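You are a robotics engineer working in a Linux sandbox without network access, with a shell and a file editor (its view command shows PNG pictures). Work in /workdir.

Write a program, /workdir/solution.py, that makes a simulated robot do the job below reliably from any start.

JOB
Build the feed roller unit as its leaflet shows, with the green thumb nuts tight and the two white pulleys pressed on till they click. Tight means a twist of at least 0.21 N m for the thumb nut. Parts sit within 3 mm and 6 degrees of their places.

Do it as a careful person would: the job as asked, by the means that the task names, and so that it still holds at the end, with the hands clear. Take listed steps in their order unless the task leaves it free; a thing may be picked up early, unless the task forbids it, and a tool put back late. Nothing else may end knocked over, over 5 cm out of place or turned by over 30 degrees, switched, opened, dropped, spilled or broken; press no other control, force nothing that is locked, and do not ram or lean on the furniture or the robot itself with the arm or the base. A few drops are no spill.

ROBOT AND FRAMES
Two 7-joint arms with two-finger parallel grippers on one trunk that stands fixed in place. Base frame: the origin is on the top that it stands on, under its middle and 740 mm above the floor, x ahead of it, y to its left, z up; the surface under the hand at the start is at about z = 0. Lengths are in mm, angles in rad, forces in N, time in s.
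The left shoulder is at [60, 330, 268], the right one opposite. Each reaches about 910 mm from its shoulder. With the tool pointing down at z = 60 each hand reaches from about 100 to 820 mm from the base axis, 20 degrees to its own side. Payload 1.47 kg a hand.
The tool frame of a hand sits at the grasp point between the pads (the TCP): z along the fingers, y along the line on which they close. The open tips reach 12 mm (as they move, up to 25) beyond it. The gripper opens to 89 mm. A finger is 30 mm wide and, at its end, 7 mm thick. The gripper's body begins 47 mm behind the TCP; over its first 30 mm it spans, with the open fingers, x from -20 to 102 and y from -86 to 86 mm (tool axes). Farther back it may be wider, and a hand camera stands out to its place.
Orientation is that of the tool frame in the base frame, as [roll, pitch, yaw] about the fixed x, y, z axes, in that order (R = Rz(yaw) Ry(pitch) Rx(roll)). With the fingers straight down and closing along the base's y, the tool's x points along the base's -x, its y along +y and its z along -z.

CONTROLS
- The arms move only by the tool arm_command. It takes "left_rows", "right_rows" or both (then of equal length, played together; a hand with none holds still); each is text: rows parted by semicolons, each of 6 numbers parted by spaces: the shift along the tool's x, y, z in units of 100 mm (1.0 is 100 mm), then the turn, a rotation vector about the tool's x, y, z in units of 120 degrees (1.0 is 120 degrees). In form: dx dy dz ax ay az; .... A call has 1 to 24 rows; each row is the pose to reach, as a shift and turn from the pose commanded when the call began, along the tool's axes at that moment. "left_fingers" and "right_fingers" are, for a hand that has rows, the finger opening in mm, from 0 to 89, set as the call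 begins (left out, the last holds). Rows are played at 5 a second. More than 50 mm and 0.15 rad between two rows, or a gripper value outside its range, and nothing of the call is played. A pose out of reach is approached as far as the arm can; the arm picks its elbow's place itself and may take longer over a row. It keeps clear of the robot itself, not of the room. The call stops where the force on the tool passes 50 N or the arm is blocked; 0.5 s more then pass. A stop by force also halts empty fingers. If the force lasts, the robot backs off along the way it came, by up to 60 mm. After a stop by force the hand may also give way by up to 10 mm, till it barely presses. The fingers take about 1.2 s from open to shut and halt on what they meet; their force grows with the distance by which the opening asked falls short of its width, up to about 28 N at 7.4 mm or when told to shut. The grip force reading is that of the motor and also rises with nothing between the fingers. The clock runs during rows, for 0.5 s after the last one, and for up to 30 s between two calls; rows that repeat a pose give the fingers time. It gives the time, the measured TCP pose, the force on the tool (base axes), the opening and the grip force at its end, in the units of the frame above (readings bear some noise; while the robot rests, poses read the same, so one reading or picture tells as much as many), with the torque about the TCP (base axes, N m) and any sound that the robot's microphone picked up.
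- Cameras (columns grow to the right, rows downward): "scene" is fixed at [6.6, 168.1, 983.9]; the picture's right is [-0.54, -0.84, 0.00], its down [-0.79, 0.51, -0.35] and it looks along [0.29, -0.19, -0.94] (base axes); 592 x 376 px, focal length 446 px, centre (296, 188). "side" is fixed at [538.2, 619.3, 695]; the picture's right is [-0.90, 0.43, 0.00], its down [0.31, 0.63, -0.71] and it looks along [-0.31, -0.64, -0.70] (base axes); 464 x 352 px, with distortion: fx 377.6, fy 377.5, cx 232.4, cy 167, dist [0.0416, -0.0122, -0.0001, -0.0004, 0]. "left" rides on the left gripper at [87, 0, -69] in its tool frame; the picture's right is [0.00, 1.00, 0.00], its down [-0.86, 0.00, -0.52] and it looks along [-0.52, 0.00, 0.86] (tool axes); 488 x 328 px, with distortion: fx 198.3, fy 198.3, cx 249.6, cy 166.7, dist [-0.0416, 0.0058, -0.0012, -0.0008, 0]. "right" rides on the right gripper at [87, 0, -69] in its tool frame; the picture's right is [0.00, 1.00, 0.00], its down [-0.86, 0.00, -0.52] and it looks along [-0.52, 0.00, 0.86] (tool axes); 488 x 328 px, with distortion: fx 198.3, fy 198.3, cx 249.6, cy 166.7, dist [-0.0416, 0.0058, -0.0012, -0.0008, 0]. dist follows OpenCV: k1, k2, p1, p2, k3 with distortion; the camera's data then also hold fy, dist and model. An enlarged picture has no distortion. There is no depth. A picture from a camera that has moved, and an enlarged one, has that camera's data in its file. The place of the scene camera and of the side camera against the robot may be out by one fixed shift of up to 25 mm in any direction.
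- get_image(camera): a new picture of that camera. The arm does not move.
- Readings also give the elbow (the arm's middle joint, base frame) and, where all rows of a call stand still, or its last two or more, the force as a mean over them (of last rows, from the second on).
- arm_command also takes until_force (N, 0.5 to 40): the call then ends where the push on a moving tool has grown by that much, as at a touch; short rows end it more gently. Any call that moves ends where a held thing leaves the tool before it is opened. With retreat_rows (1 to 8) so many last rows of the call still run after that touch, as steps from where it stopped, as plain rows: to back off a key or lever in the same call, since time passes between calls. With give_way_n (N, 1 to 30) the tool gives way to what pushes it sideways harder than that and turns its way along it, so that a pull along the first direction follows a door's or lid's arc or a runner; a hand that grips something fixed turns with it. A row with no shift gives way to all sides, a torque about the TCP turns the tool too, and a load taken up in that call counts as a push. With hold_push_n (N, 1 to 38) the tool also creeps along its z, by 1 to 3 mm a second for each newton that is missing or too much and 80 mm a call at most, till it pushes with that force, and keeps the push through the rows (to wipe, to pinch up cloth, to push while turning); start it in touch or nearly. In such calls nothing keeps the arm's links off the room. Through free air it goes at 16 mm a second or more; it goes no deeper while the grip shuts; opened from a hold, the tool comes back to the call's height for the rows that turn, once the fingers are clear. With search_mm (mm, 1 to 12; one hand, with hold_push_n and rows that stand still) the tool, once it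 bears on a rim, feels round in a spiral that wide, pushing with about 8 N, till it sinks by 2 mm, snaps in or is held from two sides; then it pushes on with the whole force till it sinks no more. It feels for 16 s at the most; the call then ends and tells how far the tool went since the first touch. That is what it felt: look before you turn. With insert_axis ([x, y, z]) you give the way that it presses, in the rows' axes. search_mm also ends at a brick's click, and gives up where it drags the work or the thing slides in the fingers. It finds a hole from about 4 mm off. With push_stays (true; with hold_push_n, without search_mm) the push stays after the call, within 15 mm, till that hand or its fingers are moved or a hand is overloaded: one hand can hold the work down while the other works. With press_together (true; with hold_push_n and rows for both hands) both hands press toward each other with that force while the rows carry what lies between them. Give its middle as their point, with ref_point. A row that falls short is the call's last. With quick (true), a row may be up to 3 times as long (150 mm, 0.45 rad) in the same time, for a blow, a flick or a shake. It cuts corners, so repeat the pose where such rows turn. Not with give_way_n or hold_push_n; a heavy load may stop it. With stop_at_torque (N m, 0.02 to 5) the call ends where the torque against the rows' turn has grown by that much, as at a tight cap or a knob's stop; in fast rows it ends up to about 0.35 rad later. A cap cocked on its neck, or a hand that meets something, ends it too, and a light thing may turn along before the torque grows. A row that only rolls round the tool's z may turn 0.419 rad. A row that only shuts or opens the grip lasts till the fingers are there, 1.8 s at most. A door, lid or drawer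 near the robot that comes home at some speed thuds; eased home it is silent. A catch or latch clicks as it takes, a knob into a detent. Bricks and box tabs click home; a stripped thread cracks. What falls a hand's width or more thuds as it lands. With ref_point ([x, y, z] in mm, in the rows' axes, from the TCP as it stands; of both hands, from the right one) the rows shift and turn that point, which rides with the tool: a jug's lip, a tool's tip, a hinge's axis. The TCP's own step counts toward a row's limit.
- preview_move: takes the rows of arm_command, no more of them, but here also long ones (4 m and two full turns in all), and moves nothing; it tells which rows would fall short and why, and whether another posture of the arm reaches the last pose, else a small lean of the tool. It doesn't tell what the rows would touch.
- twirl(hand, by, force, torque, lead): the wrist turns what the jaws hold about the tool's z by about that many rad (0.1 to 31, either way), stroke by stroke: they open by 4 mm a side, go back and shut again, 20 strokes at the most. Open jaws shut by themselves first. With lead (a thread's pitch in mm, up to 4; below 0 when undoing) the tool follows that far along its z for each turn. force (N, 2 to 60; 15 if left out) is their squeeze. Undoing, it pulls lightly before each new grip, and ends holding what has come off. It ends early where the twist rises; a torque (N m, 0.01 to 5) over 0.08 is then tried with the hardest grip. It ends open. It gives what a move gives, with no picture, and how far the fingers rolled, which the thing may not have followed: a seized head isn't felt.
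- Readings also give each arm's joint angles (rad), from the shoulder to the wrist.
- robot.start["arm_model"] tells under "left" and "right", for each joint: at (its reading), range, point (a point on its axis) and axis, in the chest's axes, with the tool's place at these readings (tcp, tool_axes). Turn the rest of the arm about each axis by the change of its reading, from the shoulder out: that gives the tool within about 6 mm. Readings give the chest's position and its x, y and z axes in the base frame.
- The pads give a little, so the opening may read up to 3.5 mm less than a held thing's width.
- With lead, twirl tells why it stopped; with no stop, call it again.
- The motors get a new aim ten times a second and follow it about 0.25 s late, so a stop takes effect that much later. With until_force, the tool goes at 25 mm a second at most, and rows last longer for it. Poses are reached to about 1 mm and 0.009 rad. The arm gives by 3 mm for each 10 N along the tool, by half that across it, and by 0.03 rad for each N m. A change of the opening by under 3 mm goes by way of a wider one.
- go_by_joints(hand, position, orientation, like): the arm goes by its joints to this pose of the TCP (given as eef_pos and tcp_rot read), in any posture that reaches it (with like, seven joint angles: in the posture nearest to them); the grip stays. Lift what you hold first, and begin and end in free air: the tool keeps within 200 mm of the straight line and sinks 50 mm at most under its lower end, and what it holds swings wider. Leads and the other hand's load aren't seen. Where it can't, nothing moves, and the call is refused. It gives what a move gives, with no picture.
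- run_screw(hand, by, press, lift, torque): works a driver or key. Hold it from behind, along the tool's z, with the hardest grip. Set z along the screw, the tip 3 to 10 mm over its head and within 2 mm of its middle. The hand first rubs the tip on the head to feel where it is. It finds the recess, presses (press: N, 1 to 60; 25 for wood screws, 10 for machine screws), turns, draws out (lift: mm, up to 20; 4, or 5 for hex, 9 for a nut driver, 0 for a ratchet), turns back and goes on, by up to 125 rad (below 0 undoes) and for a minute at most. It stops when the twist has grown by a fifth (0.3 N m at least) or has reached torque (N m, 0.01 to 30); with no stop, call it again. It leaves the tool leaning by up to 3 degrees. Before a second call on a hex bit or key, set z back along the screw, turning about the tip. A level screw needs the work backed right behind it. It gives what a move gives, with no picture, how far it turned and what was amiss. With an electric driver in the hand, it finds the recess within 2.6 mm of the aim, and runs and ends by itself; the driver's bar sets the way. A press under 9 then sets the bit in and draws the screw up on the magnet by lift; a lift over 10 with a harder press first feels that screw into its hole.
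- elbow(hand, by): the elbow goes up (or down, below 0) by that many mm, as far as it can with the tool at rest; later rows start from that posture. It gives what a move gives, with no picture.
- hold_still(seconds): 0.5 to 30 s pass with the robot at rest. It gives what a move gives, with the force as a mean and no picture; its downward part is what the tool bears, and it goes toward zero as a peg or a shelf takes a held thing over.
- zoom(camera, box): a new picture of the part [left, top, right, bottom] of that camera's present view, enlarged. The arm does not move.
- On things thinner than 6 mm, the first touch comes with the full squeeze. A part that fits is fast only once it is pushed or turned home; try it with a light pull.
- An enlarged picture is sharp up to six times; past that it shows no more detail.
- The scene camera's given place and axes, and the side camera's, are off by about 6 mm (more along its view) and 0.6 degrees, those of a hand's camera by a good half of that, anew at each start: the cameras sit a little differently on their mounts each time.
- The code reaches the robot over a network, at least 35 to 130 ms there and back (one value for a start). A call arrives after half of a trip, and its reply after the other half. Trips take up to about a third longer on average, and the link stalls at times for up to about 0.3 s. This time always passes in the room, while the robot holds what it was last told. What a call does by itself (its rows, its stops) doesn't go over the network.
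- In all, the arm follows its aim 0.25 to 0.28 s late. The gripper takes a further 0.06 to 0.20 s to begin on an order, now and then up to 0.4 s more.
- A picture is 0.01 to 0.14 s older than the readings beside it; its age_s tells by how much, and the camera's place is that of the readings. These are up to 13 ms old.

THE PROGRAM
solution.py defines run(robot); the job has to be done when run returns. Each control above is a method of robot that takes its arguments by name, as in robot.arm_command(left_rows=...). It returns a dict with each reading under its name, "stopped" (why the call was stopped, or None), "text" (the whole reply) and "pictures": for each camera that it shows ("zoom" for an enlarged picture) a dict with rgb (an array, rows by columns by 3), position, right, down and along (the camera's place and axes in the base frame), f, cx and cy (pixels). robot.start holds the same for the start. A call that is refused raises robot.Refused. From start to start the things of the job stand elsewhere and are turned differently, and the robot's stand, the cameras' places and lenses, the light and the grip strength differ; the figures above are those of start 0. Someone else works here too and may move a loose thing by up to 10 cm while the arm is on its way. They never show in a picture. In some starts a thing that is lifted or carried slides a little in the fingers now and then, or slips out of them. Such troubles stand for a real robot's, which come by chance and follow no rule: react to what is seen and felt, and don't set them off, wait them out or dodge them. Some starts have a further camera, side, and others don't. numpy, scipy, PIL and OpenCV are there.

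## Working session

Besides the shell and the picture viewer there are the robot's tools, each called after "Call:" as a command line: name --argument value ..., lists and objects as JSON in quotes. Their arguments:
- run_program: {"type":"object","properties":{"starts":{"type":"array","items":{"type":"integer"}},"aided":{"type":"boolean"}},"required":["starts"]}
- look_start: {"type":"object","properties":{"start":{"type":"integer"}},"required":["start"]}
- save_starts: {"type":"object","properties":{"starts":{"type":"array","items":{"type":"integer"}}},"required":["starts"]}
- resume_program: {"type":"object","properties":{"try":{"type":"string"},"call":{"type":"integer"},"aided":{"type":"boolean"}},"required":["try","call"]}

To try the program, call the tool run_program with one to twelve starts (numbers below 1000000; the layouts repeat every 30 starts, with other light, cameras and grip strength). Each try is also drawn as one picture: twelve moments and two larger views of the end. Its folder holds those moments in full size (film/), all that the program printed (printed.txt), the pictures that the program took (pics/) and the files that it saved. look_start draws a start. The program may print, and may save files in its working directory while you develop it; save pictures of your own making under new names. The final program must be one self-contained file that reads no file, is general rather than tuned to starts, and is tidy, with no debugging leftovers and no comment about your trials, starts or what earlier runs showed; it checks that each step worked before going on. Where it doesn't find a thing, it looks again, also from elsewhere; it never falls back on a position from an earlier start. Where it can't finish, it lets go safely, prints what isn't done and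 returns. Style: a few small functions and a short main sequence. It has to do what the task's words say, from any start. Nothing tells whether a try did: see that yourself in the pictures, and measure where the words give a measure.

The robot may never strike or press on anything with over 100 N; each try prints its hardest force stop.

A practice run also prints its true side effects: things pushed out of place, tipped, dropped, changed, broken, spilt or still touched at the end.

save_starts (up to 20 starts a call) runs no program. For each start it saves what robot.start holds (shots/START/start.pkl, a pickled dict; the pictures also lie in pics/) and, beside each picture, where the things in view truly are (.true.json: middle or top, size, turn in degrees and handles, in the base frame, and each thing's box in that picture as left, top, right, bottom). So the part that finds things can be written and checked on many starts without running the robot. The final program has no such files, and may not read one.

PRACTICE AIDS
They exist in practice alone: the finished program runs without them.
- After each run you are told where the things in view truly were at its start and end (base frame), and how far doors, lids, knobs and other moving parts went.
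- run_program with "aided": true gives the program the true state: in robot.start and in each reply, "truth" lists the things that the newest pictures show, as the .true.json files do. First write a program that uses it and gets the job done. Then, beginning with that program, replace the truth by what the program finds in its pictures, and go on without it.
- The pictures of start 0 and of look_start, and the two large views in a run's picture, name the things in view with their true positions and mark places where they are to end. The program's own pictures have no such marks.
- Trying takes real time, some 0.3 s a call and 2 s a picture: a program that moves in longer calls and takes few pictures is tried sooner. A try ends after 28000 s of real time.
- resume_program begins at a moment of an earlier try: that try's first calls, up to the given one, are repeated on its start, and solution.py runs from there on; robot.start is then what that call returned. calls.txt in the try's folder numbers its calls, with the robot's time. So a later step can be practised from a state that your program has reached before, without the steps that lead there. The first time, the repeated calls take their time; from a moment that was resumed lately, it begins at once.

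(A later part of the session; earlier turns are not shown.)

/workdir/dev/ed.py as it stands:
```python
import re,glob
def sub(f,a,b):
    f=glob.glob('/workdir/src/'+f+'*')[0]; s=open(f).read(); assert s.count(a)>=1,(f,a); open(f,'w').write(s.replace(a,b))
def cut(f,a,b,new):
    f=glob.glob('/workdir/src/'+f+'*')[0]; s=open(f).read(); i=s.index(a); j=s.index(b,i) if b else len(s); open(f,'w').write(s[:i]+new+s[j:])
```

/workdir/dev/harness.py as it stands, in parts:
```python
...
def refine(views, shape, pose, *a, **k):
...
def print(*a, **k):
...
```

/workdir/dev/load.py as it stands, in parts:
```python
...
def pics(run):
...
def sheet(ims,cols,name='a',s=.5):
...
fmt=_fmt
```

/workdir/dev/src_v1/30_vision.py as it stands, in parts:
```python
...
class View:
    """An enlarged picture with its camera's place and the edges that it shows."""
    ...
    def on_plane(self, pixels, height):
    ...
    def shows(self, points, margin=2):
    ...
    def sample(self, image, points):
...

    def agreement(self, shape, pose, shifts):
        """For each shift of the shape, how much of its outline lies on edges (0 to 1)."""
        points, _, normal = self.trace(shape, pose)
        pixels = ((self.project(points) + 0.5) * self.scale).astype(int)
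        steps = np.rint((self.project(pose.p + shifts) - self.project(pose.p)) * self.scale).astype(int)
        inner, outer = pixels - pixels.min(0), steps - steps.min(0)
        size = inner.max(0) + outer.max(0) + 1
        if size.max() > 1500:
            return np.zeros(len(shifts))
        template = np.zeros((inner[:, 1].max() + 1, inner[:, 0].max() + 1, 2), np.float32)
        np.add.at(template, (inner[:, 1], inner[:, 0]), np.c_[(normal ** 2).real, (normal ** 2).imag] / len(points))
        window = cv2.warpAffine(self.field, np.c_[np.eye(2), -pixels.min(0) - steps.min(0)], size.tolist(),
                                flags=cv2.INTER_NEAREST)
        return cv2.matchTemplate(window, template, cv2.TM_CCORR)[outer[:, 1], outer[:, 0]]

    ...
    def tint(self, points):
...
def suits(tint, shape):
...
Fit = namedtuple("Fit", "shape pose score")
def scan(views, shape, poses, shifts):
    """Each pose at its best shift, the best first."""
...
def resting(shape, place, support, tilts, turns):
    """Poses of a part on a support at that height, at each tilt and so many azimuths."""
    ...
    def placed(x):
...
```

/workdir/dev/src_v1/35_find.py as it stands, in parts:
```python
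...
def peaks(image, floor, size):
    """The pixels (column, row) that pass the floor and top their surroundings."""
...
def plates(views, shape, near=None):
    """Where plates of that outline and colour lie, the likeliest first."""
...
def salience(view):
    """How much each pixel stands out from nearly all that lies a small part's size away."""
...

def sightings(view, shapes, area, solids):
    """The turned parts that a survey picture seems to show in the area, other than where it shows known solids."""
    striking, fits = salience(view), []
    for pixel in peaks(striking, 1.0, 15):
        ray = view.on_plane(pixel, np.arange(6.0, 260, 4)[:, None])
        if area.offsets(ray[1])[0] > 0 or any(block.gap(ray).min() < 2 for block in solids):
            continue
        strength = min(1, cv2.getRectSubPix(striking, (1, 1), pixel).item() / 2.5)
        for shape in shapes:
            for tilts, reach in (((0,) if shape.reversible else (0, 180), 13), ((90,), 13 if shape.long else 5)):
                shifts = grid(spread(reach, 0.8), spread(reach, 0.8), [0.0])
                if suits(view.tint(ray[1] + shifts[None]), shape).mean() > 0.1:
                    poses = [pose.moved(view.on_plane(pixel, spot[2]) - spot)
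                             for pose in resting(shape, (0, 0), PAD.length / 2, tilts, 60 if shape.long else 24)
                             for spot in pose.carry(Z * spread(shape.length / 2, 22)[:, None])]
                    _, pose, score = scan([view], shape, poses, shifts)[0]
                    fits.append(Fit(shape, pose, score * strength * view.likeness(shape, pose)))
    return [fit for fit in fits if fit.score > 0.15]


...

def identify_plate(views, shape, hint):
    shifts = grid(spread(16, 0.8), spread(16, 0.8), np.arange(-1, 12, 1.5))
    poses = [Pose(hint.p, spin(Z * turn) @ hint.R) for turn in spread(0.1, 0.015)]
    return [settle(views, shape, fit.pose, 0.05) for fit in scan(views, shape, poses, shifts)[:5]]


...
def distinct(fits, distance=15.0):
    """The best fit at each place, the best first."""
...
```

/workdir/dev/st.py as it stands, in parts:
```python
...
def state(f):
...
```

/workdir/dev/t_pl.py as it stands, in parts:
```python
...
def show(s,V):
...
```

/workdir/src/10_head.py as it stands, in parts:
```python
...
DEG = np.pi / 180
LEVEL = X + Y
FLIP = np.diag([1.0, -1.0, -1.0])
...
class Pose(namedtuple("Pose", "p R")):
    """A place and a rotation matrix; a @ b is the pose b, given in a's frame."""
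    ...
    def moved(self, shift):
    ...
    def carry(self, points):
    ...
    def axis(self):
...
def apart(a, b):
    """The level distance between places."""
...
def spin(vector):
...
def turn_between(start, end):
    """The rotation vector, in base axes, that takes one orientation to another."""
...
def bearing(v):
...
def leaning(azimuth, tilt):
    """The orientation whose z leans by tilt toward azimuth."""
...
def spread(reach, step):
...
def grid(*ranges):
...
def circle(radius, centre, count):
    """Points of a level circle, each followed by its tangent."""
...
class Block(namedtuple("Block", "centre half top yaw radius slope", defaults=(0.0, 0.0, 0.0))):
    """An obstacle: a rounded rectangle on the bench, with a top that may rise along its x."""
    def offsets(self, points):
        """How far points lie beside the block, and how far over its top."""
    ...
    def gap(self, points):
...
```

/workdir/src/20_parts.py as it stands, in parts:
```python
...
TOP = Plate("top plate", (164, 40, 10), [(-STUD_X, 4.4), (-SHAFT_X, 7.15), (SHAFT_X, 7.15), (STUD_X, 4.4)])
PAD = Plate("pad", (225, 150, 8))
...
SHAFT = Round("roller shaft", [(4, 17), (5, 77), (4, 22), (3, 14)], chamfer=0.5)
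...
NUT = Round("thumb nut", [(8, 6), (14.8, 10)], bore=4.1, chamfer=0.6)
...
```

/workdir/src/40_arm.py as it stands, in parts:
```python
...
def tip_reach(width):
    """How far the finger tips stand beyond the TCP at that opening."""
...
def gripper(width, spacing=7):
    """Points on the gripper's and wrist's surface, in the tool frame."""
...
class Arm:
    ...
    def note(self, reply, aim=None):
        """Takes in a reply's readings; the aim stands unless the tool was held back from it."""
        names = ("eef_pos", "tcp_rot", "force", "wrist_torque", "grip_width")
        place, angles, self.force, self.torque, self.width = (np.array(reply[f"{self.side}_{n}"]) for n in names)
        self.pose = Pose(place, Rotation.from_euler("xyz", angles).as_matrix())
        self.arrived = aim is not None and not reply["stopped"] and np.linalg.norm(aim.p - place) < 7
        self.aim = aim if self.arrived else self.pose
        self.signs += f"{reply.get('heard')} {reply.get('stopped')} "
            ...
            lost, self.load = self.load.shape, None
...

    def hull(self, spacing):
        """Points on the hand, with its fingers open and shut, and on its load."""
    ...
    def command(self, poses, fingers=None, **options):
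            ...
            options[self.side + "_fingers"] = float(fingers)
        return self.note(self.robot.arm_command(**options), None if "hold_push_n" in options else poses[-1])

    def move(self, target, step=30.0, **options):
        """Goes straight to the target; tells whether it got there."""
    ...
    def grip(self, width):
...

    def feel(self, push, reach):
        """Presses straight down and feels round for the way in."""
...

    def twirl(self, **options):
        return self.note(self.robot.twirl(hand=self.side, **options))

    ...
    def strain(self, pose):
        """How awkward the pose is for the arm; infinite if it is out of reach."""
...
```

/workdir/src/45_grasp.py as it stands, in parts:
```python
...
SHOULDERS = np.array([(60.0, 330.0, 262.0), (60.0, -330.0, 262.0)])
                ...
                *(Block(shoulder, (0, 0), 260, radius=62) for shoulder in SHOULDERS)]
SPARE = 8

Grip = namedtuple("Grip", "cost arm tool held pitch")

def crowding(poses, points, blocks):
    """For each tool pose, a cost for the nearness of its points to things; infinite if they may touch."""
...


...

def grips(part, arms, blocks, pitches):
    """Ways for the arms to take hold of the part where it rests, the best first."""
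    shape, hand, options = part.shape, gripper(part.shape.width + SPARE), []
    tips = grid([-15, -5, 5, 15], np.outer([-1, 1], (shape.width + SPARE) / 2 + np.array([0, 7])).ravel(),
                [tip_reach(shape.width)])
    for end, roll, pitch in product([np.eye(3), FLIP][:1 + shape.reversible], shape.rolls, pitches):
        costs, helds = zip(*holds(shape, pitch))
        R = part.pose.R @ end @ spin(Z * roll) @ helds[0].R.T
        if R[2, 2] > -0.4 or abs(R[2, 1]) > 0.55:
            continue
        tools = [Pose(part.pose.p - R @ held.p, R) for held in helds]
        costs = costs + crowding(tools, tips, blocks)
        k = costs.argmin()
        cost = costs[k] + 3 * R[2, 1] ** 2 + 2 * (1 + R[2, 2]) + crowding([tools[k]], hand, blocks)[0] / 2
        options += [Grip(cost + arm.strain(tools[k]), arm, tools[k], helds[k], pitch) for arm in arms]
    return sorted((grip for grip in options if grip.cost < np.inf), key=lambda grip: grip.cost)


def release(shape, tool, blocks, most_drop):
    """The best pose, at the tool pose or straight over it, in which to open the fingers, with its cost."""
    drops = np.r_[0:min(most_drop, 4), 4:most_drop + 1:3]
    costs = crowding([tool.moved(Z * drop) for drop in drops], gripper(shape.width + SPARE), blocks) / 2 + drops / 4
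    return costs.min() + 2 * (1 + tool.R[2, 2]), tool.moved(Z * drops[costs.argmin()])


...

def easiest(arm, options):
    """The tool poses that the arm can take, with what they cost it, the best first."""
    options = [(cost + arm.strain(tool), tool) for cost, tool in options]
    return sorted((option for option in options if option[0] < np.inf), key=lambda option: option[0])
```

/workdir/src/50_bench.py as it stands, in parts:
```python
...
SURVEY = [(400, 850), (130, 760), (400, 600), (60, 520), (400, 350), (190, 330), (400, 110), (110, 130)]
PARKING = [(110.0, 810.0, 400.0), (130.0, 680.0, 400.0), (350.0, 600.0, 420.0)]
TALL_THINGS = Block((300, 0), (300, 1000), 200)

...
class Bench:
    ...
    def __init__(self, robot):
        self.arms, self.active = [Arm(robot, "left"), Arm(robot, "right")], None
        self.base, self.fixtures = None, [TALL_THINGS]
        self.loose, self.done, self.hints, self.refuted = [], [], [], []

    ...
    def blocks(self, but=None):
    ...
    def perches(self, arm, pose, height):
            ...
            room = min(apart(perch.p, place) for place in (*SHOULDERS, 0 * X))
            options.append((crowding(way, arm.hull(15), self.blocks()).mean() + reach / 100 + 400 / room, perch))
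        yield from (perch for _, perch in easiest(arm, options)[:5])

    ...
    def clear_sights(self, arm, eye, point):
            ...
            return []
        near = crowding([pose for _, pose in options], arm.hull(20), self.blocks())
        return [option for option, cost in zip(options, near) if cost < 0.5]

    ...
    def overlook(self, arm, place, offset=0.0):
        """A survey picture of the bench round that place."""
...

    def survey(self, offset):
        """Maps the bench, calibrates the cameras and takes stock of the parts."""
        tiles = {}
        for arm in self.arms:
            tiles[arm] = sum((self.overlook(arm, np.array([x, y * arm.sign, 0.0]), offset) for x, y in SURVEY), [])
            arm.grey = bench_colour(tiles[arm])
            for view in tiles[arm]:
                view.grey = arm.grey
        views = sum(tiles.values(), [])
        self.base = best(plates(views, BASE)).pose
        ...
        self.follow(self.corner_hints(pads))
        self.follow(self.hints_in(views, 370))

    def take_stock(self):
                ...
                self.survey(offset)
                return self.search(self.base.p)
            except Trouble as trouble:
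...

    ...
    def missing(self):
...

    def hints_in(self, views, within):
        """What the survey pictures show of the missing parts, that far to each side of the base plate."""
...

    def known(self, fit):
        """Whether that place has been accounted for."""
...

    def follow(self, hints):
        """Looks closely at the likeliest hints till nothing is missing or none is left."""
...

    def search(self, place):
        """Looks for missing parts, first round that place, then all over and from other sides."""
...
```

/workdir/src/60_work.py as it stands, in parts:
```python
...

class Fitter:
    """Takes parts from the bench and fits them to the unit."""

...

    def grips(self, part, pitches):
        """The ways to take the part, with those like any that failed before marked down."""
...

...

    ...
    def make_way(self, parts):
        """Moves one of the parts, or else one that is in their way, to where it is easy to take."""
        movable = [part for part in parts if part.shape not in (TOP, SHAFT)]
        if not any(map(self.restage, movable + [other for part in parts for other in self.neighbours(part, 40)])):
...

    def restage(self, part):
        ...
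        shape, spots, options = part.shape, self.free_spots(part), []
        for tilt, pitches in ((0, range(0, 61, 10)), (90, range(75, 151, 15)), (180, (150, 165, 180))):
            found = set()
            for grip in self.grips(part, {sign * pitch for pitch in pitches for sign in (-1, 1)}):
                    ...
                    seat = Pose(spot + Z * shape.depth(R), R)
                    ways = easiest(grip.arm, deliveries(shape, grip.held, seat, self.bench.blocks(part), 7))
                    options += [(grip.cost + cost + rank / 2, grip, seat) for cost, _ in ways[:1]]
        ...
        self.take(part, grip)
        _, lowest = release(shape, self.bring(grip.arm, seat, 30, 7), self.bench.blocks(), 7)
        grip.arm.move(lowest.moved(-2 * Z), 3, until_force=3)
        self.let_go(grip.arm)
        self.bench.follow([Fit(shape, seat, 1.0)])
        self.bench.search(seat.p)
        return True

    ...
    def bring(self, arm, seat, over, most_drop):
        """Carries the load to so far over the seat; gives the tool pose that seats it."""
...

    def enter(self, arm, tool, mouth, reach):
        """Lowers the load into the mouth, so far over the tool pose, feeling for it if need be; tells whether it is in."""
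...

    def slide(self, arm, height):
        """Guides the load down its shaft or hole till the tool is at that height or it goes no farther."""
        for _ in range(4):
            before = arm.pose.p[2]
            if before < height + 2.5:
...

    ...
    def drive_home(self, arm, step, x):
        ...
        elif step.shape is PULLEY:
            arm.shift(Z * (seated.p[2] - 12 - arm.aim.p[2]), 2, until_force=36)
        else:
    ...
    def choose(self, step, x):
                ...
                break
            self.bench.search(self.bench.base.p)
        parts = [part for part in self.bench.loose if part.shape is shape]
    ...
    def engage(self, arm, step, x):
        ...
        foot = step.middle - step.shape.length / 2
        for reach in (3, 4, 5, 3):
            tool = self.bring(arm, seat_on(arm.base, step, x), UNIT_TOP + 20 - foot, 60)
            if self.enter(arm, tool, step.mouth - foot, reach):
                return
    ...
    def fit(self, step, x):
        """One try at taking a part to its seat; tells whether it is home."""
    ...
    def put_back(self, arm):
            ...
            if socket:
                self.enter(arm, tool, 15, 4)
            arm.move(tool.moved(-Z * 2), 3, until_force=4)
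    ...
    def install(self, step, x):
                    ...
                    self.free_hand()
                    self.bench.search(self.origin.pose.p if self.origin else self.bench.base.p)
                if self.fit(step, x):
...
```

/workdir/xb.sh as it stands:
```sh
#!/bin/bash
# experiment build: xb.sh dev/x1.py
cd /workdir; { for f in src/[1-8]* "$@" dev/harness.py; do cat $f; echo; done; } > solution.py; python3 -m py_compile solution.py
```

```bash
cd /workdir; PYTHONPATH=dev python3 - <<'P'
from ed import *
# ---------------- planning
cut('45','def crowding(','def grips(','''def placed(points, poses):
    return np.array([pose.carry(points) for pose in poses])


def crowding(clouds, blocks):
    """For each cloud of points, a cost for its nearness to things; infinite if they may touch."""
    clouds = clouds.astype(np.float32)
    middle, lowest = clouds.mean((0, 1)), clouds[..., 2].min(0)
    reach = apart(clouds, middle).max(0) + 20
    gaps = [2 * clouds[..., 2].min(1)]
    gaps += [np.linalg.norm(clouds - shoulder, axis=-1).min(1) - SHOULDER_RADIUS for shoulder in SHOULDERS
             if apart(shoulder, middle) < reach.max() + SHOULDER_RADIUS]
    for block in blocks:
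        near = (reach > block.offsets(middle)[0]) & (lowest < block.top + 300 * block.slope + 10)
        if near.any():
            gaps.append(block.gap(clouds[:, near]).min(1))
    gaps = np.array(gaps)
    return np.where(gaps < 1.5, np.inf, 10 / gaps.clip(1.5, 20) - 0.5).sum(0)


@lru_cache(maxsize=None)
def holds(shape, pitch):
    """The part's orientation in the shut fingers, pitched by so many degrees, its possible places and their costs."""
    R, tip, (low, high) = spin(Y * pitch * DEG) @ FLIP, tip_reach(shape.width), shape.waist
    flat = isinstance(shape, Plate)
    anchors = grid(spread(36, 9) if flat else spread(24, 2) if pitch else [0], [0], tip - np.arange(-12, 24))
    places = anchors - R @ Z * (high - min((high - low) / 2, 12))
    contact = places[:, None] + np.outer(np.arange(low + 0.25, high, 0.5), R @ Z)
    along, down = contact[..., 0] - flat * anchors[:, :1], contact[..., 2]
    inside = (np.minimum(15 - np.abs(along), tip - down) / 4).clip(0, 1) * (down > tip - 40) + 1e-9
    enough = 20 if shape.long else min(10, 0.6 * (high - low))
    off_middle = np.abs(np.average(contact[..., 0], 1, inside))
    under_foot = ((places[:, None] - grid([-15, 15], [0], [tip])) @ R)[..., 2].max(1) - shape.length / 2
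    drop = (under_foot + 2).clip(0) * (abs(pitch) < 75)
    costs = 8 / np.minimum(inside.sum(1) / 2, enough) + (tip - anchors[:, 2]) / 50 + off_middle / 20 + (drop / 3) ** 2
    possible = (inside.sum(1) > 6) & (places[:, 2] + (shape.corners @ R[2]).min() > -42)
    return R, places[possible], costs[possible]


''')
cut('45','def grips(','def release(','''def grips(part, arms, blocks, pitches):
    """Ways for the arms to take hold of the part where it rests, the best first."""
    shape, hand, options = part.shape, gripper(part.shape.width + SPARE), []
    tips = grid([-15, -5, 5, 15], np.outer([-1, 1], (shape.width + SPARE) / 2 + np.array([0, 7])).ravel(),
                [tip_reach(shape.width)])
    for end, roll, pitch in product([np.eye(3), FLIP][:1 + shape.reversible], shape.rolls, pitches):
        held, places, costs = holds(shape, pitch)
        R = part.pose.R @ end @ spin(Z * roll) @ held.T
        if R[2, 2] > -0.4 or abs(R[2, 1]) > 0.55:
            continue
        costs = costs + crowding(part.pose.p + (tips - places[:, None]) @ R.T, blocks)
        place = places[costs.argmin()]
        tool = Pose(part.pose.p - R @ place, R)
        cost = costs.min() + 3 * R[2, 1] ** 2 + 2 * (1 + R[2, 2]) + crowding(placed(hand, [tool]), blocks)[0] / 2
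        options += [Grip(cost + arm.strain(tool), arm, tool, Pose(place, held), pitch) for arm in arms]
    return sorted((grip for grip in options if grip.cost < np.inf), key=lambda grip: grip.cost)


''')
sub('45','SPARE = 8','SHOULDER_RADIUS, SPARE = 115, 8')
sub('45','''    drops = np.r_[0:min(most_drop, 4), 4:most_drop + 1:3]
    costs = crowding([tool.moved(Z * drop) for drop in drops], gripper(shape.width + SPARE), blocks) / 2 + drops / 4
    return costs.min() + 2 * (1 + tool.R[2, 2]), tool.moved(Z * drops[costs.argmin()])
''','''    drops, hand = np.r_[0:4, 4:most_drop + 1:3], tool.carry(gripper(shape.width + SPARE))
    costs = crowding(hand + Z * drops[:, None, None], blocks) / 2 + drops / 4
    way_down = crowding(hand + Z * np.array([60, 120, 180])[:, None, None], []).max()
    return costs.min() + way_down + 2 * (1 + tool.R[2, 2]), tool.moved(Z * drops[costs.argmin()])
''')
cut('45','def easiest(',None,'''def easiest(arm, options):
    """Of tool poses with costs, unlike ones that the arm can take, with what they cost it, the best first."""
    kept = []
    for cost, tool in sorted(((cost + arm.strain(tool), tool) for cost, tool in options), key=lambda option: option[0]):
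        if cost < np.inf and all(np.linalg.norm(turn_between(other.R, tool.R)) + apart(other.p, tool.p) / 60 > 0.6
                                 for _, other in kept):
            kept.append((cost, tool))
    return kept
''')
sub('50','crowding(way, arm.hull(15), self.blocks())','crowding(placed(arm.hull(15), way), self.blocks())')
sub('50','crowding([pose for _, pose in options], arm.hull(20), self.blocks())','crowding(placed(arm.hull(20), [pose for _, pose in options]), self.blocks())')
# ---------------- arm
sub('40','''        self.arrived = aim is not None and not reply["stopped"] and np.linalg.norm(aim.p - place) < 7
''','''        slack = 2.5 if "out of reach" in reply.get("text", "") else 7
        self.arrived = aim is not None and not reply["stopped"] and np.linalg.norm(aim.p - place) < slack
''')
cut('40','    def feel(','    def twirl(','')
sub('40','None if "hold_push_n" in options else poses[-1])','poses[-1])')
# ---------------- handling
cut('60','    def enter(','    def slide(','''    def enter(self, arm, tool, mouth):
        """Lowers the load into a mouth that lies so far over the tool pose, probing all round; tells whether it is in."""
        level, depth = tool.p[2] + mouth, 3.2 if arm.load.shape is NUT else 5.5
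        for offset in PROBES:
            touch = Pose(tool.p * LEVEL + offset + Z * level, tool.R)
            if not arm.move(touch.moved(Z * 8), 20, until_force=8):
                break
            arm.move(touch.moved(-Z * (depth + 3.5)), 3, until_force=5, give_way_n=1.5)
            if arm.pose.p[2] < level - depth:
                return True
            level = arm.pose.p[2]
        return False

''')
sub('60','''class Fitter:''','''PROBES = np.vstack([circle(radius, 0, count)[:, :3] for radius, count in ((0, 2), (1.2, 5), (0, 1), (2.4, 9))])


class Fitter:''')
sub('60','''        for reach in (3, 4, 5, 3):
''','''        for _ in range(4):
''')
sub('60','step.mouth - foot, reach)','step.mouth - foot)')
sub('60','self.enter(arm, tool, 15, 4)','self.enter(arm, tool, 15)')
sub('60','until_force=36','until_force=30')
sub('60','''        for tilt, pitches in ((0, range(0, 61, 10)), (90, range(75, 151, 15)), (180, (150, 165, 180))):
''','''        stages = [(0, range(0, 61, 10)), (90, range(75, 151, 15)), (180, (150, 165, 180))]
        for tilt, pitches in stages[1:2] if shape is SHAFT else stages:
''')
sub('60','self.bench.blocks(part), 7))','self.bench.blocks(part), 13))')
sub('60','self.bring(grip.arm, seat, 30, 7), self.bench.blocks(), 7)','self.bring(grip.arm, seat, 35, 13), self.bench.blocks(), 13)')
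sub('60','movable = [part for part in parts if part.shape not in (TOP, SHAFT)]','movable = [part for part in parts if part.shape is not TOP]')
sub('60','self.bench.follow([Fit(shape, seat, 1.0)])\n        self.bench.search(seat.p)','self.bench.search(Fit(shape, seat, 1.0))')
sub('60','self.bench.search(self.bench.base.p)','self.bench.search(None)')
sub('60','self.bench.search(self.origin.pose.p if self.origin else self.bench.base.p)','self.bench.search(self.origin)')
# ---------------- finding
sub('30','''    def agreement(''','''    def forget(self, earlier, spared):
        """Blanks the edges that earlier views show too, other than in the spared area."""
        points = self.on_plane(grid(*map(np.arange, self.rgb.shape[:2]))[:, ::-1], 10.0).reshape(self.rgb.shape)
        before = np.zeros(self.rgb.shape[:2], np.float32)
        for view in sorted(earlier, key=lambda view: -apart(view.eye, self.eye)):
            before = np.where(view.shows(points), view.sample(view.tensor[..., ::2].sum(2), points), before)
        new = cv2.dilate(before, np.ones((7, 7))) < 0.2 * self.tensor[..., ::2].sum(2)
        self.field *= cv2.resize(np.float32(new | (spared.offsets(points)[0] <= 0)), self.field.shape[1::-1])[..., None]

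    def agreement(''')
cut('35','def sightings(','def identify_plate(','''def in_the_open(view, pixel, solids):
    """Whether the view shows the bench, and none of the solids, at that pixel."""
    ray = view.on_plane(pixel, np.arange(6.0, 260, 4)[:, None])
    return all(block.gap(ray).min() > 2 for block in solids)


def sightings(view, shapes, solids):
    """The standing parts and the short lying ones that a survey picture seems to show."""
    striking, fits = salience(view), []
    for pixel, shape in product([pixel for pixel in peaks(striking, 1.0, 15) if in_the_open(view, pixel, solids)], shapes):
        strength = min(1, cv2.getRectSubPix(striking, (1, 1), pixel).item() / 2.5)
        kinds = [((0,) if shape.reversible or shape.long else (0, 180), 13), ((90,), 5)]
        for tilts, reach in kinds[:2 - shape.long]:
            shifts = grid(spread(reach, 0.8), spread(reach, 0.8), [0.0])
            if suits(view.tint(view.on_plane(pixel, 10.0) + shifts[None]), shape).mean() > 0.1:
                poses = [pose.moved(view.on_plane(pixel, spot[2]) - spot)
                         for pose in resting(shape, (0, 0), PAD.length / 2, tilts, 24)
                         for spot in pose.carry(Z * spread(shape.length / 2, 22)[:, None])]
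                _, pose, score = scan([view], shape, poses, shifts)[0]
                fits.append(Fit(shape, pose, score * strength * view.likeness(shape, pose)))
    return fits


def rods(view, shapes, solids):
    """The long parts that seem to lie along the straight edges in a survey picture."""
    edges = np.uint8((np.linalg.norm(view.field, axis=2) > 0.6) & (view.tensor[..., ::2].sum(2) > 0.25))
    lines, fits = cv2.HoughLinesP(edges, 1, DEG, 35, minLineLength=40, maxLineGap=8), []
    for ends in () if lines is None else lines.reshape(-1, 2, 2):
        if in_the_open(view, ends.mean(0), solids):
            start, end = view.on_plane(ends, 12.0)
            for shape in shapes:
                poses = [Pose((start + end) / 2, leaning(bearing(end - start) + turn + flip, 90 * DEG))
                         for turn in spread(0.07, 0.02) for flip in (0, np.pi)]
                shifts = grid([0.0], spread(10, 1.0), spread(50, 1.0)) @ poses[0].R.T
                fits.append(scan([view], shape, poses, shifts)[0])
    return fits


def settle(views, shape, pose, give):
    """The fit nearest to a rough pose, which may turn by about give."""
    for reach in (4, 1.6):
        pose = scan(views, shape, [pose], grid(*[spread(reach, reach / 4)] * 3))[0].pose
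    for _ in range(2):
        _, pose, score = refine(views, shape, pose, (2, 2, 2, give, give, give))
    sunk = max(0, shape.depth(pose.R) - pose.p[2] - 3)
    likeness = max(view.likeness(shape, pose) for view in views)
    return Fit(shape, pose, score * (0.8 + 0.2 * likeness) - give / 5 - sunk / 20)


def identify(views, shape, hint, toppled):
    """Fits of the part to close views of a hint: standing on either end, or else toppled."""
    shifts, give = grid(spread(16, 0.8), spread(16, 0.8), spread(4, 1.3)), 0.12 if toppled else 0.01
    if not toppled:
        ends = (0,) if shape.reversible else (0, 180)
        kinds = [[pose for support in (1, 9, 17) for pose in resting(shape, hint.p, support, ends, 1)]]
    elif shape.long:
        kinds = [[Pose(hint.p + along * hint.axis + Z * lift, leaning(bearing(hint.axis) + turn + flip, tilt))
                  for turn, tilt, along, lift in product(spread(0.1, 0.033), np.pi / 2 + spread(0.4, 0.1), (-15, 15), (-2, 8, 18))]
                 for flip in (0, np.pi)[:2 - shape.reversible]] if abs(hint.axis[2]) < 0.5 else []
    elif max(suits(view.tint(hint.p + shifts[None, ::7]), shape).mean() for view in views) > 0.05:
        slants = (15, 30, 45, 65) + (() if shape.reversible else (115, 150, 165))
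        kinds = [[pose for support in (1, 9, 17) for pose in resting(shape, hint.p, support, tilts, turns)]
                 for tilts, turns in (((90,), 60), (slants, 24))]
    else:
        kinds = []
    return [settle(views, shape, fit.pose, give) for poses in kinds for fit in scan(views, shape, poses, shifts)[:12]]


''')
cut('50','    def hints_in(','    def known(','''    def hints_in(self, view):
        """What a survey picture shows of the missing turned parts."""
        shapes = [shape for shape in self.missing() if shape is not TOP]
        solids = [block for block in self.blocks() if block.radius or block.slope or block.top > 30]
        hints = sightings(view, shapes, solids) + rods(view, [shape for shape in shapes if shape.long], solids)
        return [hint for hint in hints if hint.score > 0.15]

    def plate_hints(self, views):
        return plates(views, TOP, self.base.p) if views and TOP in self.missing() else []

''')
cut('50','    def search(',None,'''    def search(self, last_seen):
        """Looks for missing parts: where one was last seen, at what has changed since the survey, then from other sides."""
        self.refuted = []
        self.follow([last_seen] if last_seen else [])
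        place = (last_seen.pose if last_seen else self.base).p
        spots = sorted(self.survey_spots(), key=lambda spot: apart(spot[1], place))
        for offset, spared in ((0, 0), (110, KIT_REACH), (-110, KIT_REACH)):
            faint, views, self.refuted = [], [], []
            for arm, spot in spots:
                if self.missing() and apart(spot, self.base.p) < 700:
                    for view in self.overlook(arm, spot, offset * Y):
                        views.append(view)
                        self.follow(self.plate_hints(views))
                        view.forget(self.tiles, Block(self.base.p * Y, (700, spared), 0))
                        faint = distinct(faint + self.hints_in(view))
                        self.follow([hint for hint in faint if hint.score > 0.3])
            self.follow(faint[:12])
''')
sub('50','''        tiles = {}
        for arm in self.arms:
            tiles[arm] = sum((self.overlook(arm, np.array([x, y * arm.sign, 0.0]), offset) for x, y in SURVEY), [])
''','''        tiles = {}
        for arm in self.arms:
            tiles[arm] = sum((self.overlook(arm, spot, offset) for owner, spot in self.survey_spots() if owner is arm), [])
''')
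sub('50','''    def survey(self''','''    def survey_spots(self):
        return [(arm, np.array([x, y * arm.sign, 0.0])) for arm in self.arms for x, y in SURVEY]

    def survey(self''')
sub('50','views = sum(tiles.values(), [])','views = self.tiles = sum(tiles.values(), [])')
sub('50','self.follow(self.hints_in(views, 370))','''hints = distinct([hint for view in views for hint in self.hints_in(view)])
        self.follow([hint for hint in hints if abs(hint.pose.p[1] - self.base.p[1]) < KIT_REACH] + self.plate_hints(views))''')
sub('50','return self.search(self.base.p)','return self.search(None)')
sub('50','self.base, self.fixtures = None, [TALL_THINGS]','self.base, self.tiles, self.fixtures = None, [], [TALL_THINGS]')
sub('50','TALL_THINGS = Block','KIT_REACH = 385\nTALL_THINGS = Block')
P
./xb.sh; cd dev; cat > t_ly.py <<'P'
from st import *
run=sys.argv[1]; b=state(run); P=pics(run); lo,hi=int(sys.argv[2]),int(sys.argv[3])
A={a.side:a for a in b.arms}
def V(n,d=500): a=A[P[n]['side']]; return View(P[n],d,a.error,a.grey)
tiles=[V(n) for n in sorted(P)[:16]]; ims=[]
print(b.missing()); b.loose=[p for p in b.loose if p.shape.name.split()[-1]!=sys.argv[4]]
for n in sorted(P):
    if lo<n<hi and P[n]['position'][2]>450:
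        v=V(n); t=time.time(); v.forget(tiles,Block(b.base.p*Y,(700,0),0)); t1=time.time()
        H=distinct(b.hints_in(v)); print(n,v.eye.round(),fmt(H[:4]),'%.1f %.1f'%(t1-t,time.time()-t1))
        im=v.rgb.copy(); im[np.linalg.norm(v.field,axis=2)>.6]=(255,0,0); ims.append(im)
sheet(ims[:6],3,'a',.85)
P
python3 t_ly.py 020_start11 540 568 shaft
```

```text
Counter()
543 [ 420. -309.  500.] [] 0.5 1.1
545 [ 385. -292.  499.] [] 0.3 0.6
547 [386. -24. 499.] [shaft [232.9 123.2  12. ] t90/157 s0.33 | shaft [246.1  43.2  12. ] t90/-104 s0.17] 0.3 2.4
549 [204. -38. 502.] [] 0.3 0.9
551 [ 83.  -6. 500.] [shaft [247.9  23.   12. ] t90/-109 s0.33 | shaft [224.  126.5  12. ] t90/-22 s0.25 | shaft [196.4 137.9  12. ] t90/-21 s0.25 | shaft [184.5 121.6  12. ] t90/147 s0.19] 0.4 4.8
554 [393. 239. 494.] [shaft [196.8 133.4  12. ] t90/151 s0.35] 0.4 1.4
556 [130.   7. 495.] [shaft [194.5 138.   12. ] t90/-21 s0.27 | shaft [177.6 128.7  12. ] t90/149 s0.19 | shaft [-24.5 371.7  12. ] t90/-175 s0.16] 0.4 4.0
558 [391. 507. 495.] [] 0.4 0.9
560 [100. 656. 495.] [] 0.4 0.8
```

```bash
cd /workdir && ls && wc -l src/* dev/*.py
```

```text
__pycache__
dev
mont.py
pics
rb.sh
runs
shots
solution.py
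src
start0
v
xb.sh
   134 src/10_head.py
   111 src/20_parts.py
   192 src/30_vision.py
   152 src/35_find.py
   154 src/40_arm.py
    92 src/45_grasp.py
   305 src/50_bench.py
   303 src/60_work.py
    12 src/70_main.py
     2 dev/_state.py
    27 dev/data.py
     5 dev/ed.py
    18 dev/exam.py
    56 dev/fit0.py
   130 dev/harness.py
    45 dev/lib0.py
    17 dev/load.py
    20 dev/mk_truth.py
    15 dev/st.py
    17 dev/stats.py
    21 dev/t_blob.py
    29 dev/t_cal.py
     9 dev/t_cal2.py
    15 dev/t_crops.py
    33 dev/t_dims.py
    13 dev/t_flat.py
    24 dev/t_g.py
    32 dev/t_hint.py
     9 dev/t_id.py
    10 dev/t_id2.py
    12 dev/t_ly.py
    14 dev/t_mos.py
     9 dev/t_pad.py
    12 dev/t_pl.py
    21 dev/t_plan.py
    10 dev/t_pole.py
    13 dev/t_sight.py
    16 dev/t_x.py
     6 dev/truth.py
    26 dev/x1.py
    17 dev/x2.py
    24 dev/x3.py
    52 dev/x_common.py
    25 dev/x_map.py
     8 dev/x_on.py
     7 dev/x_truth.py
  2274 total
```

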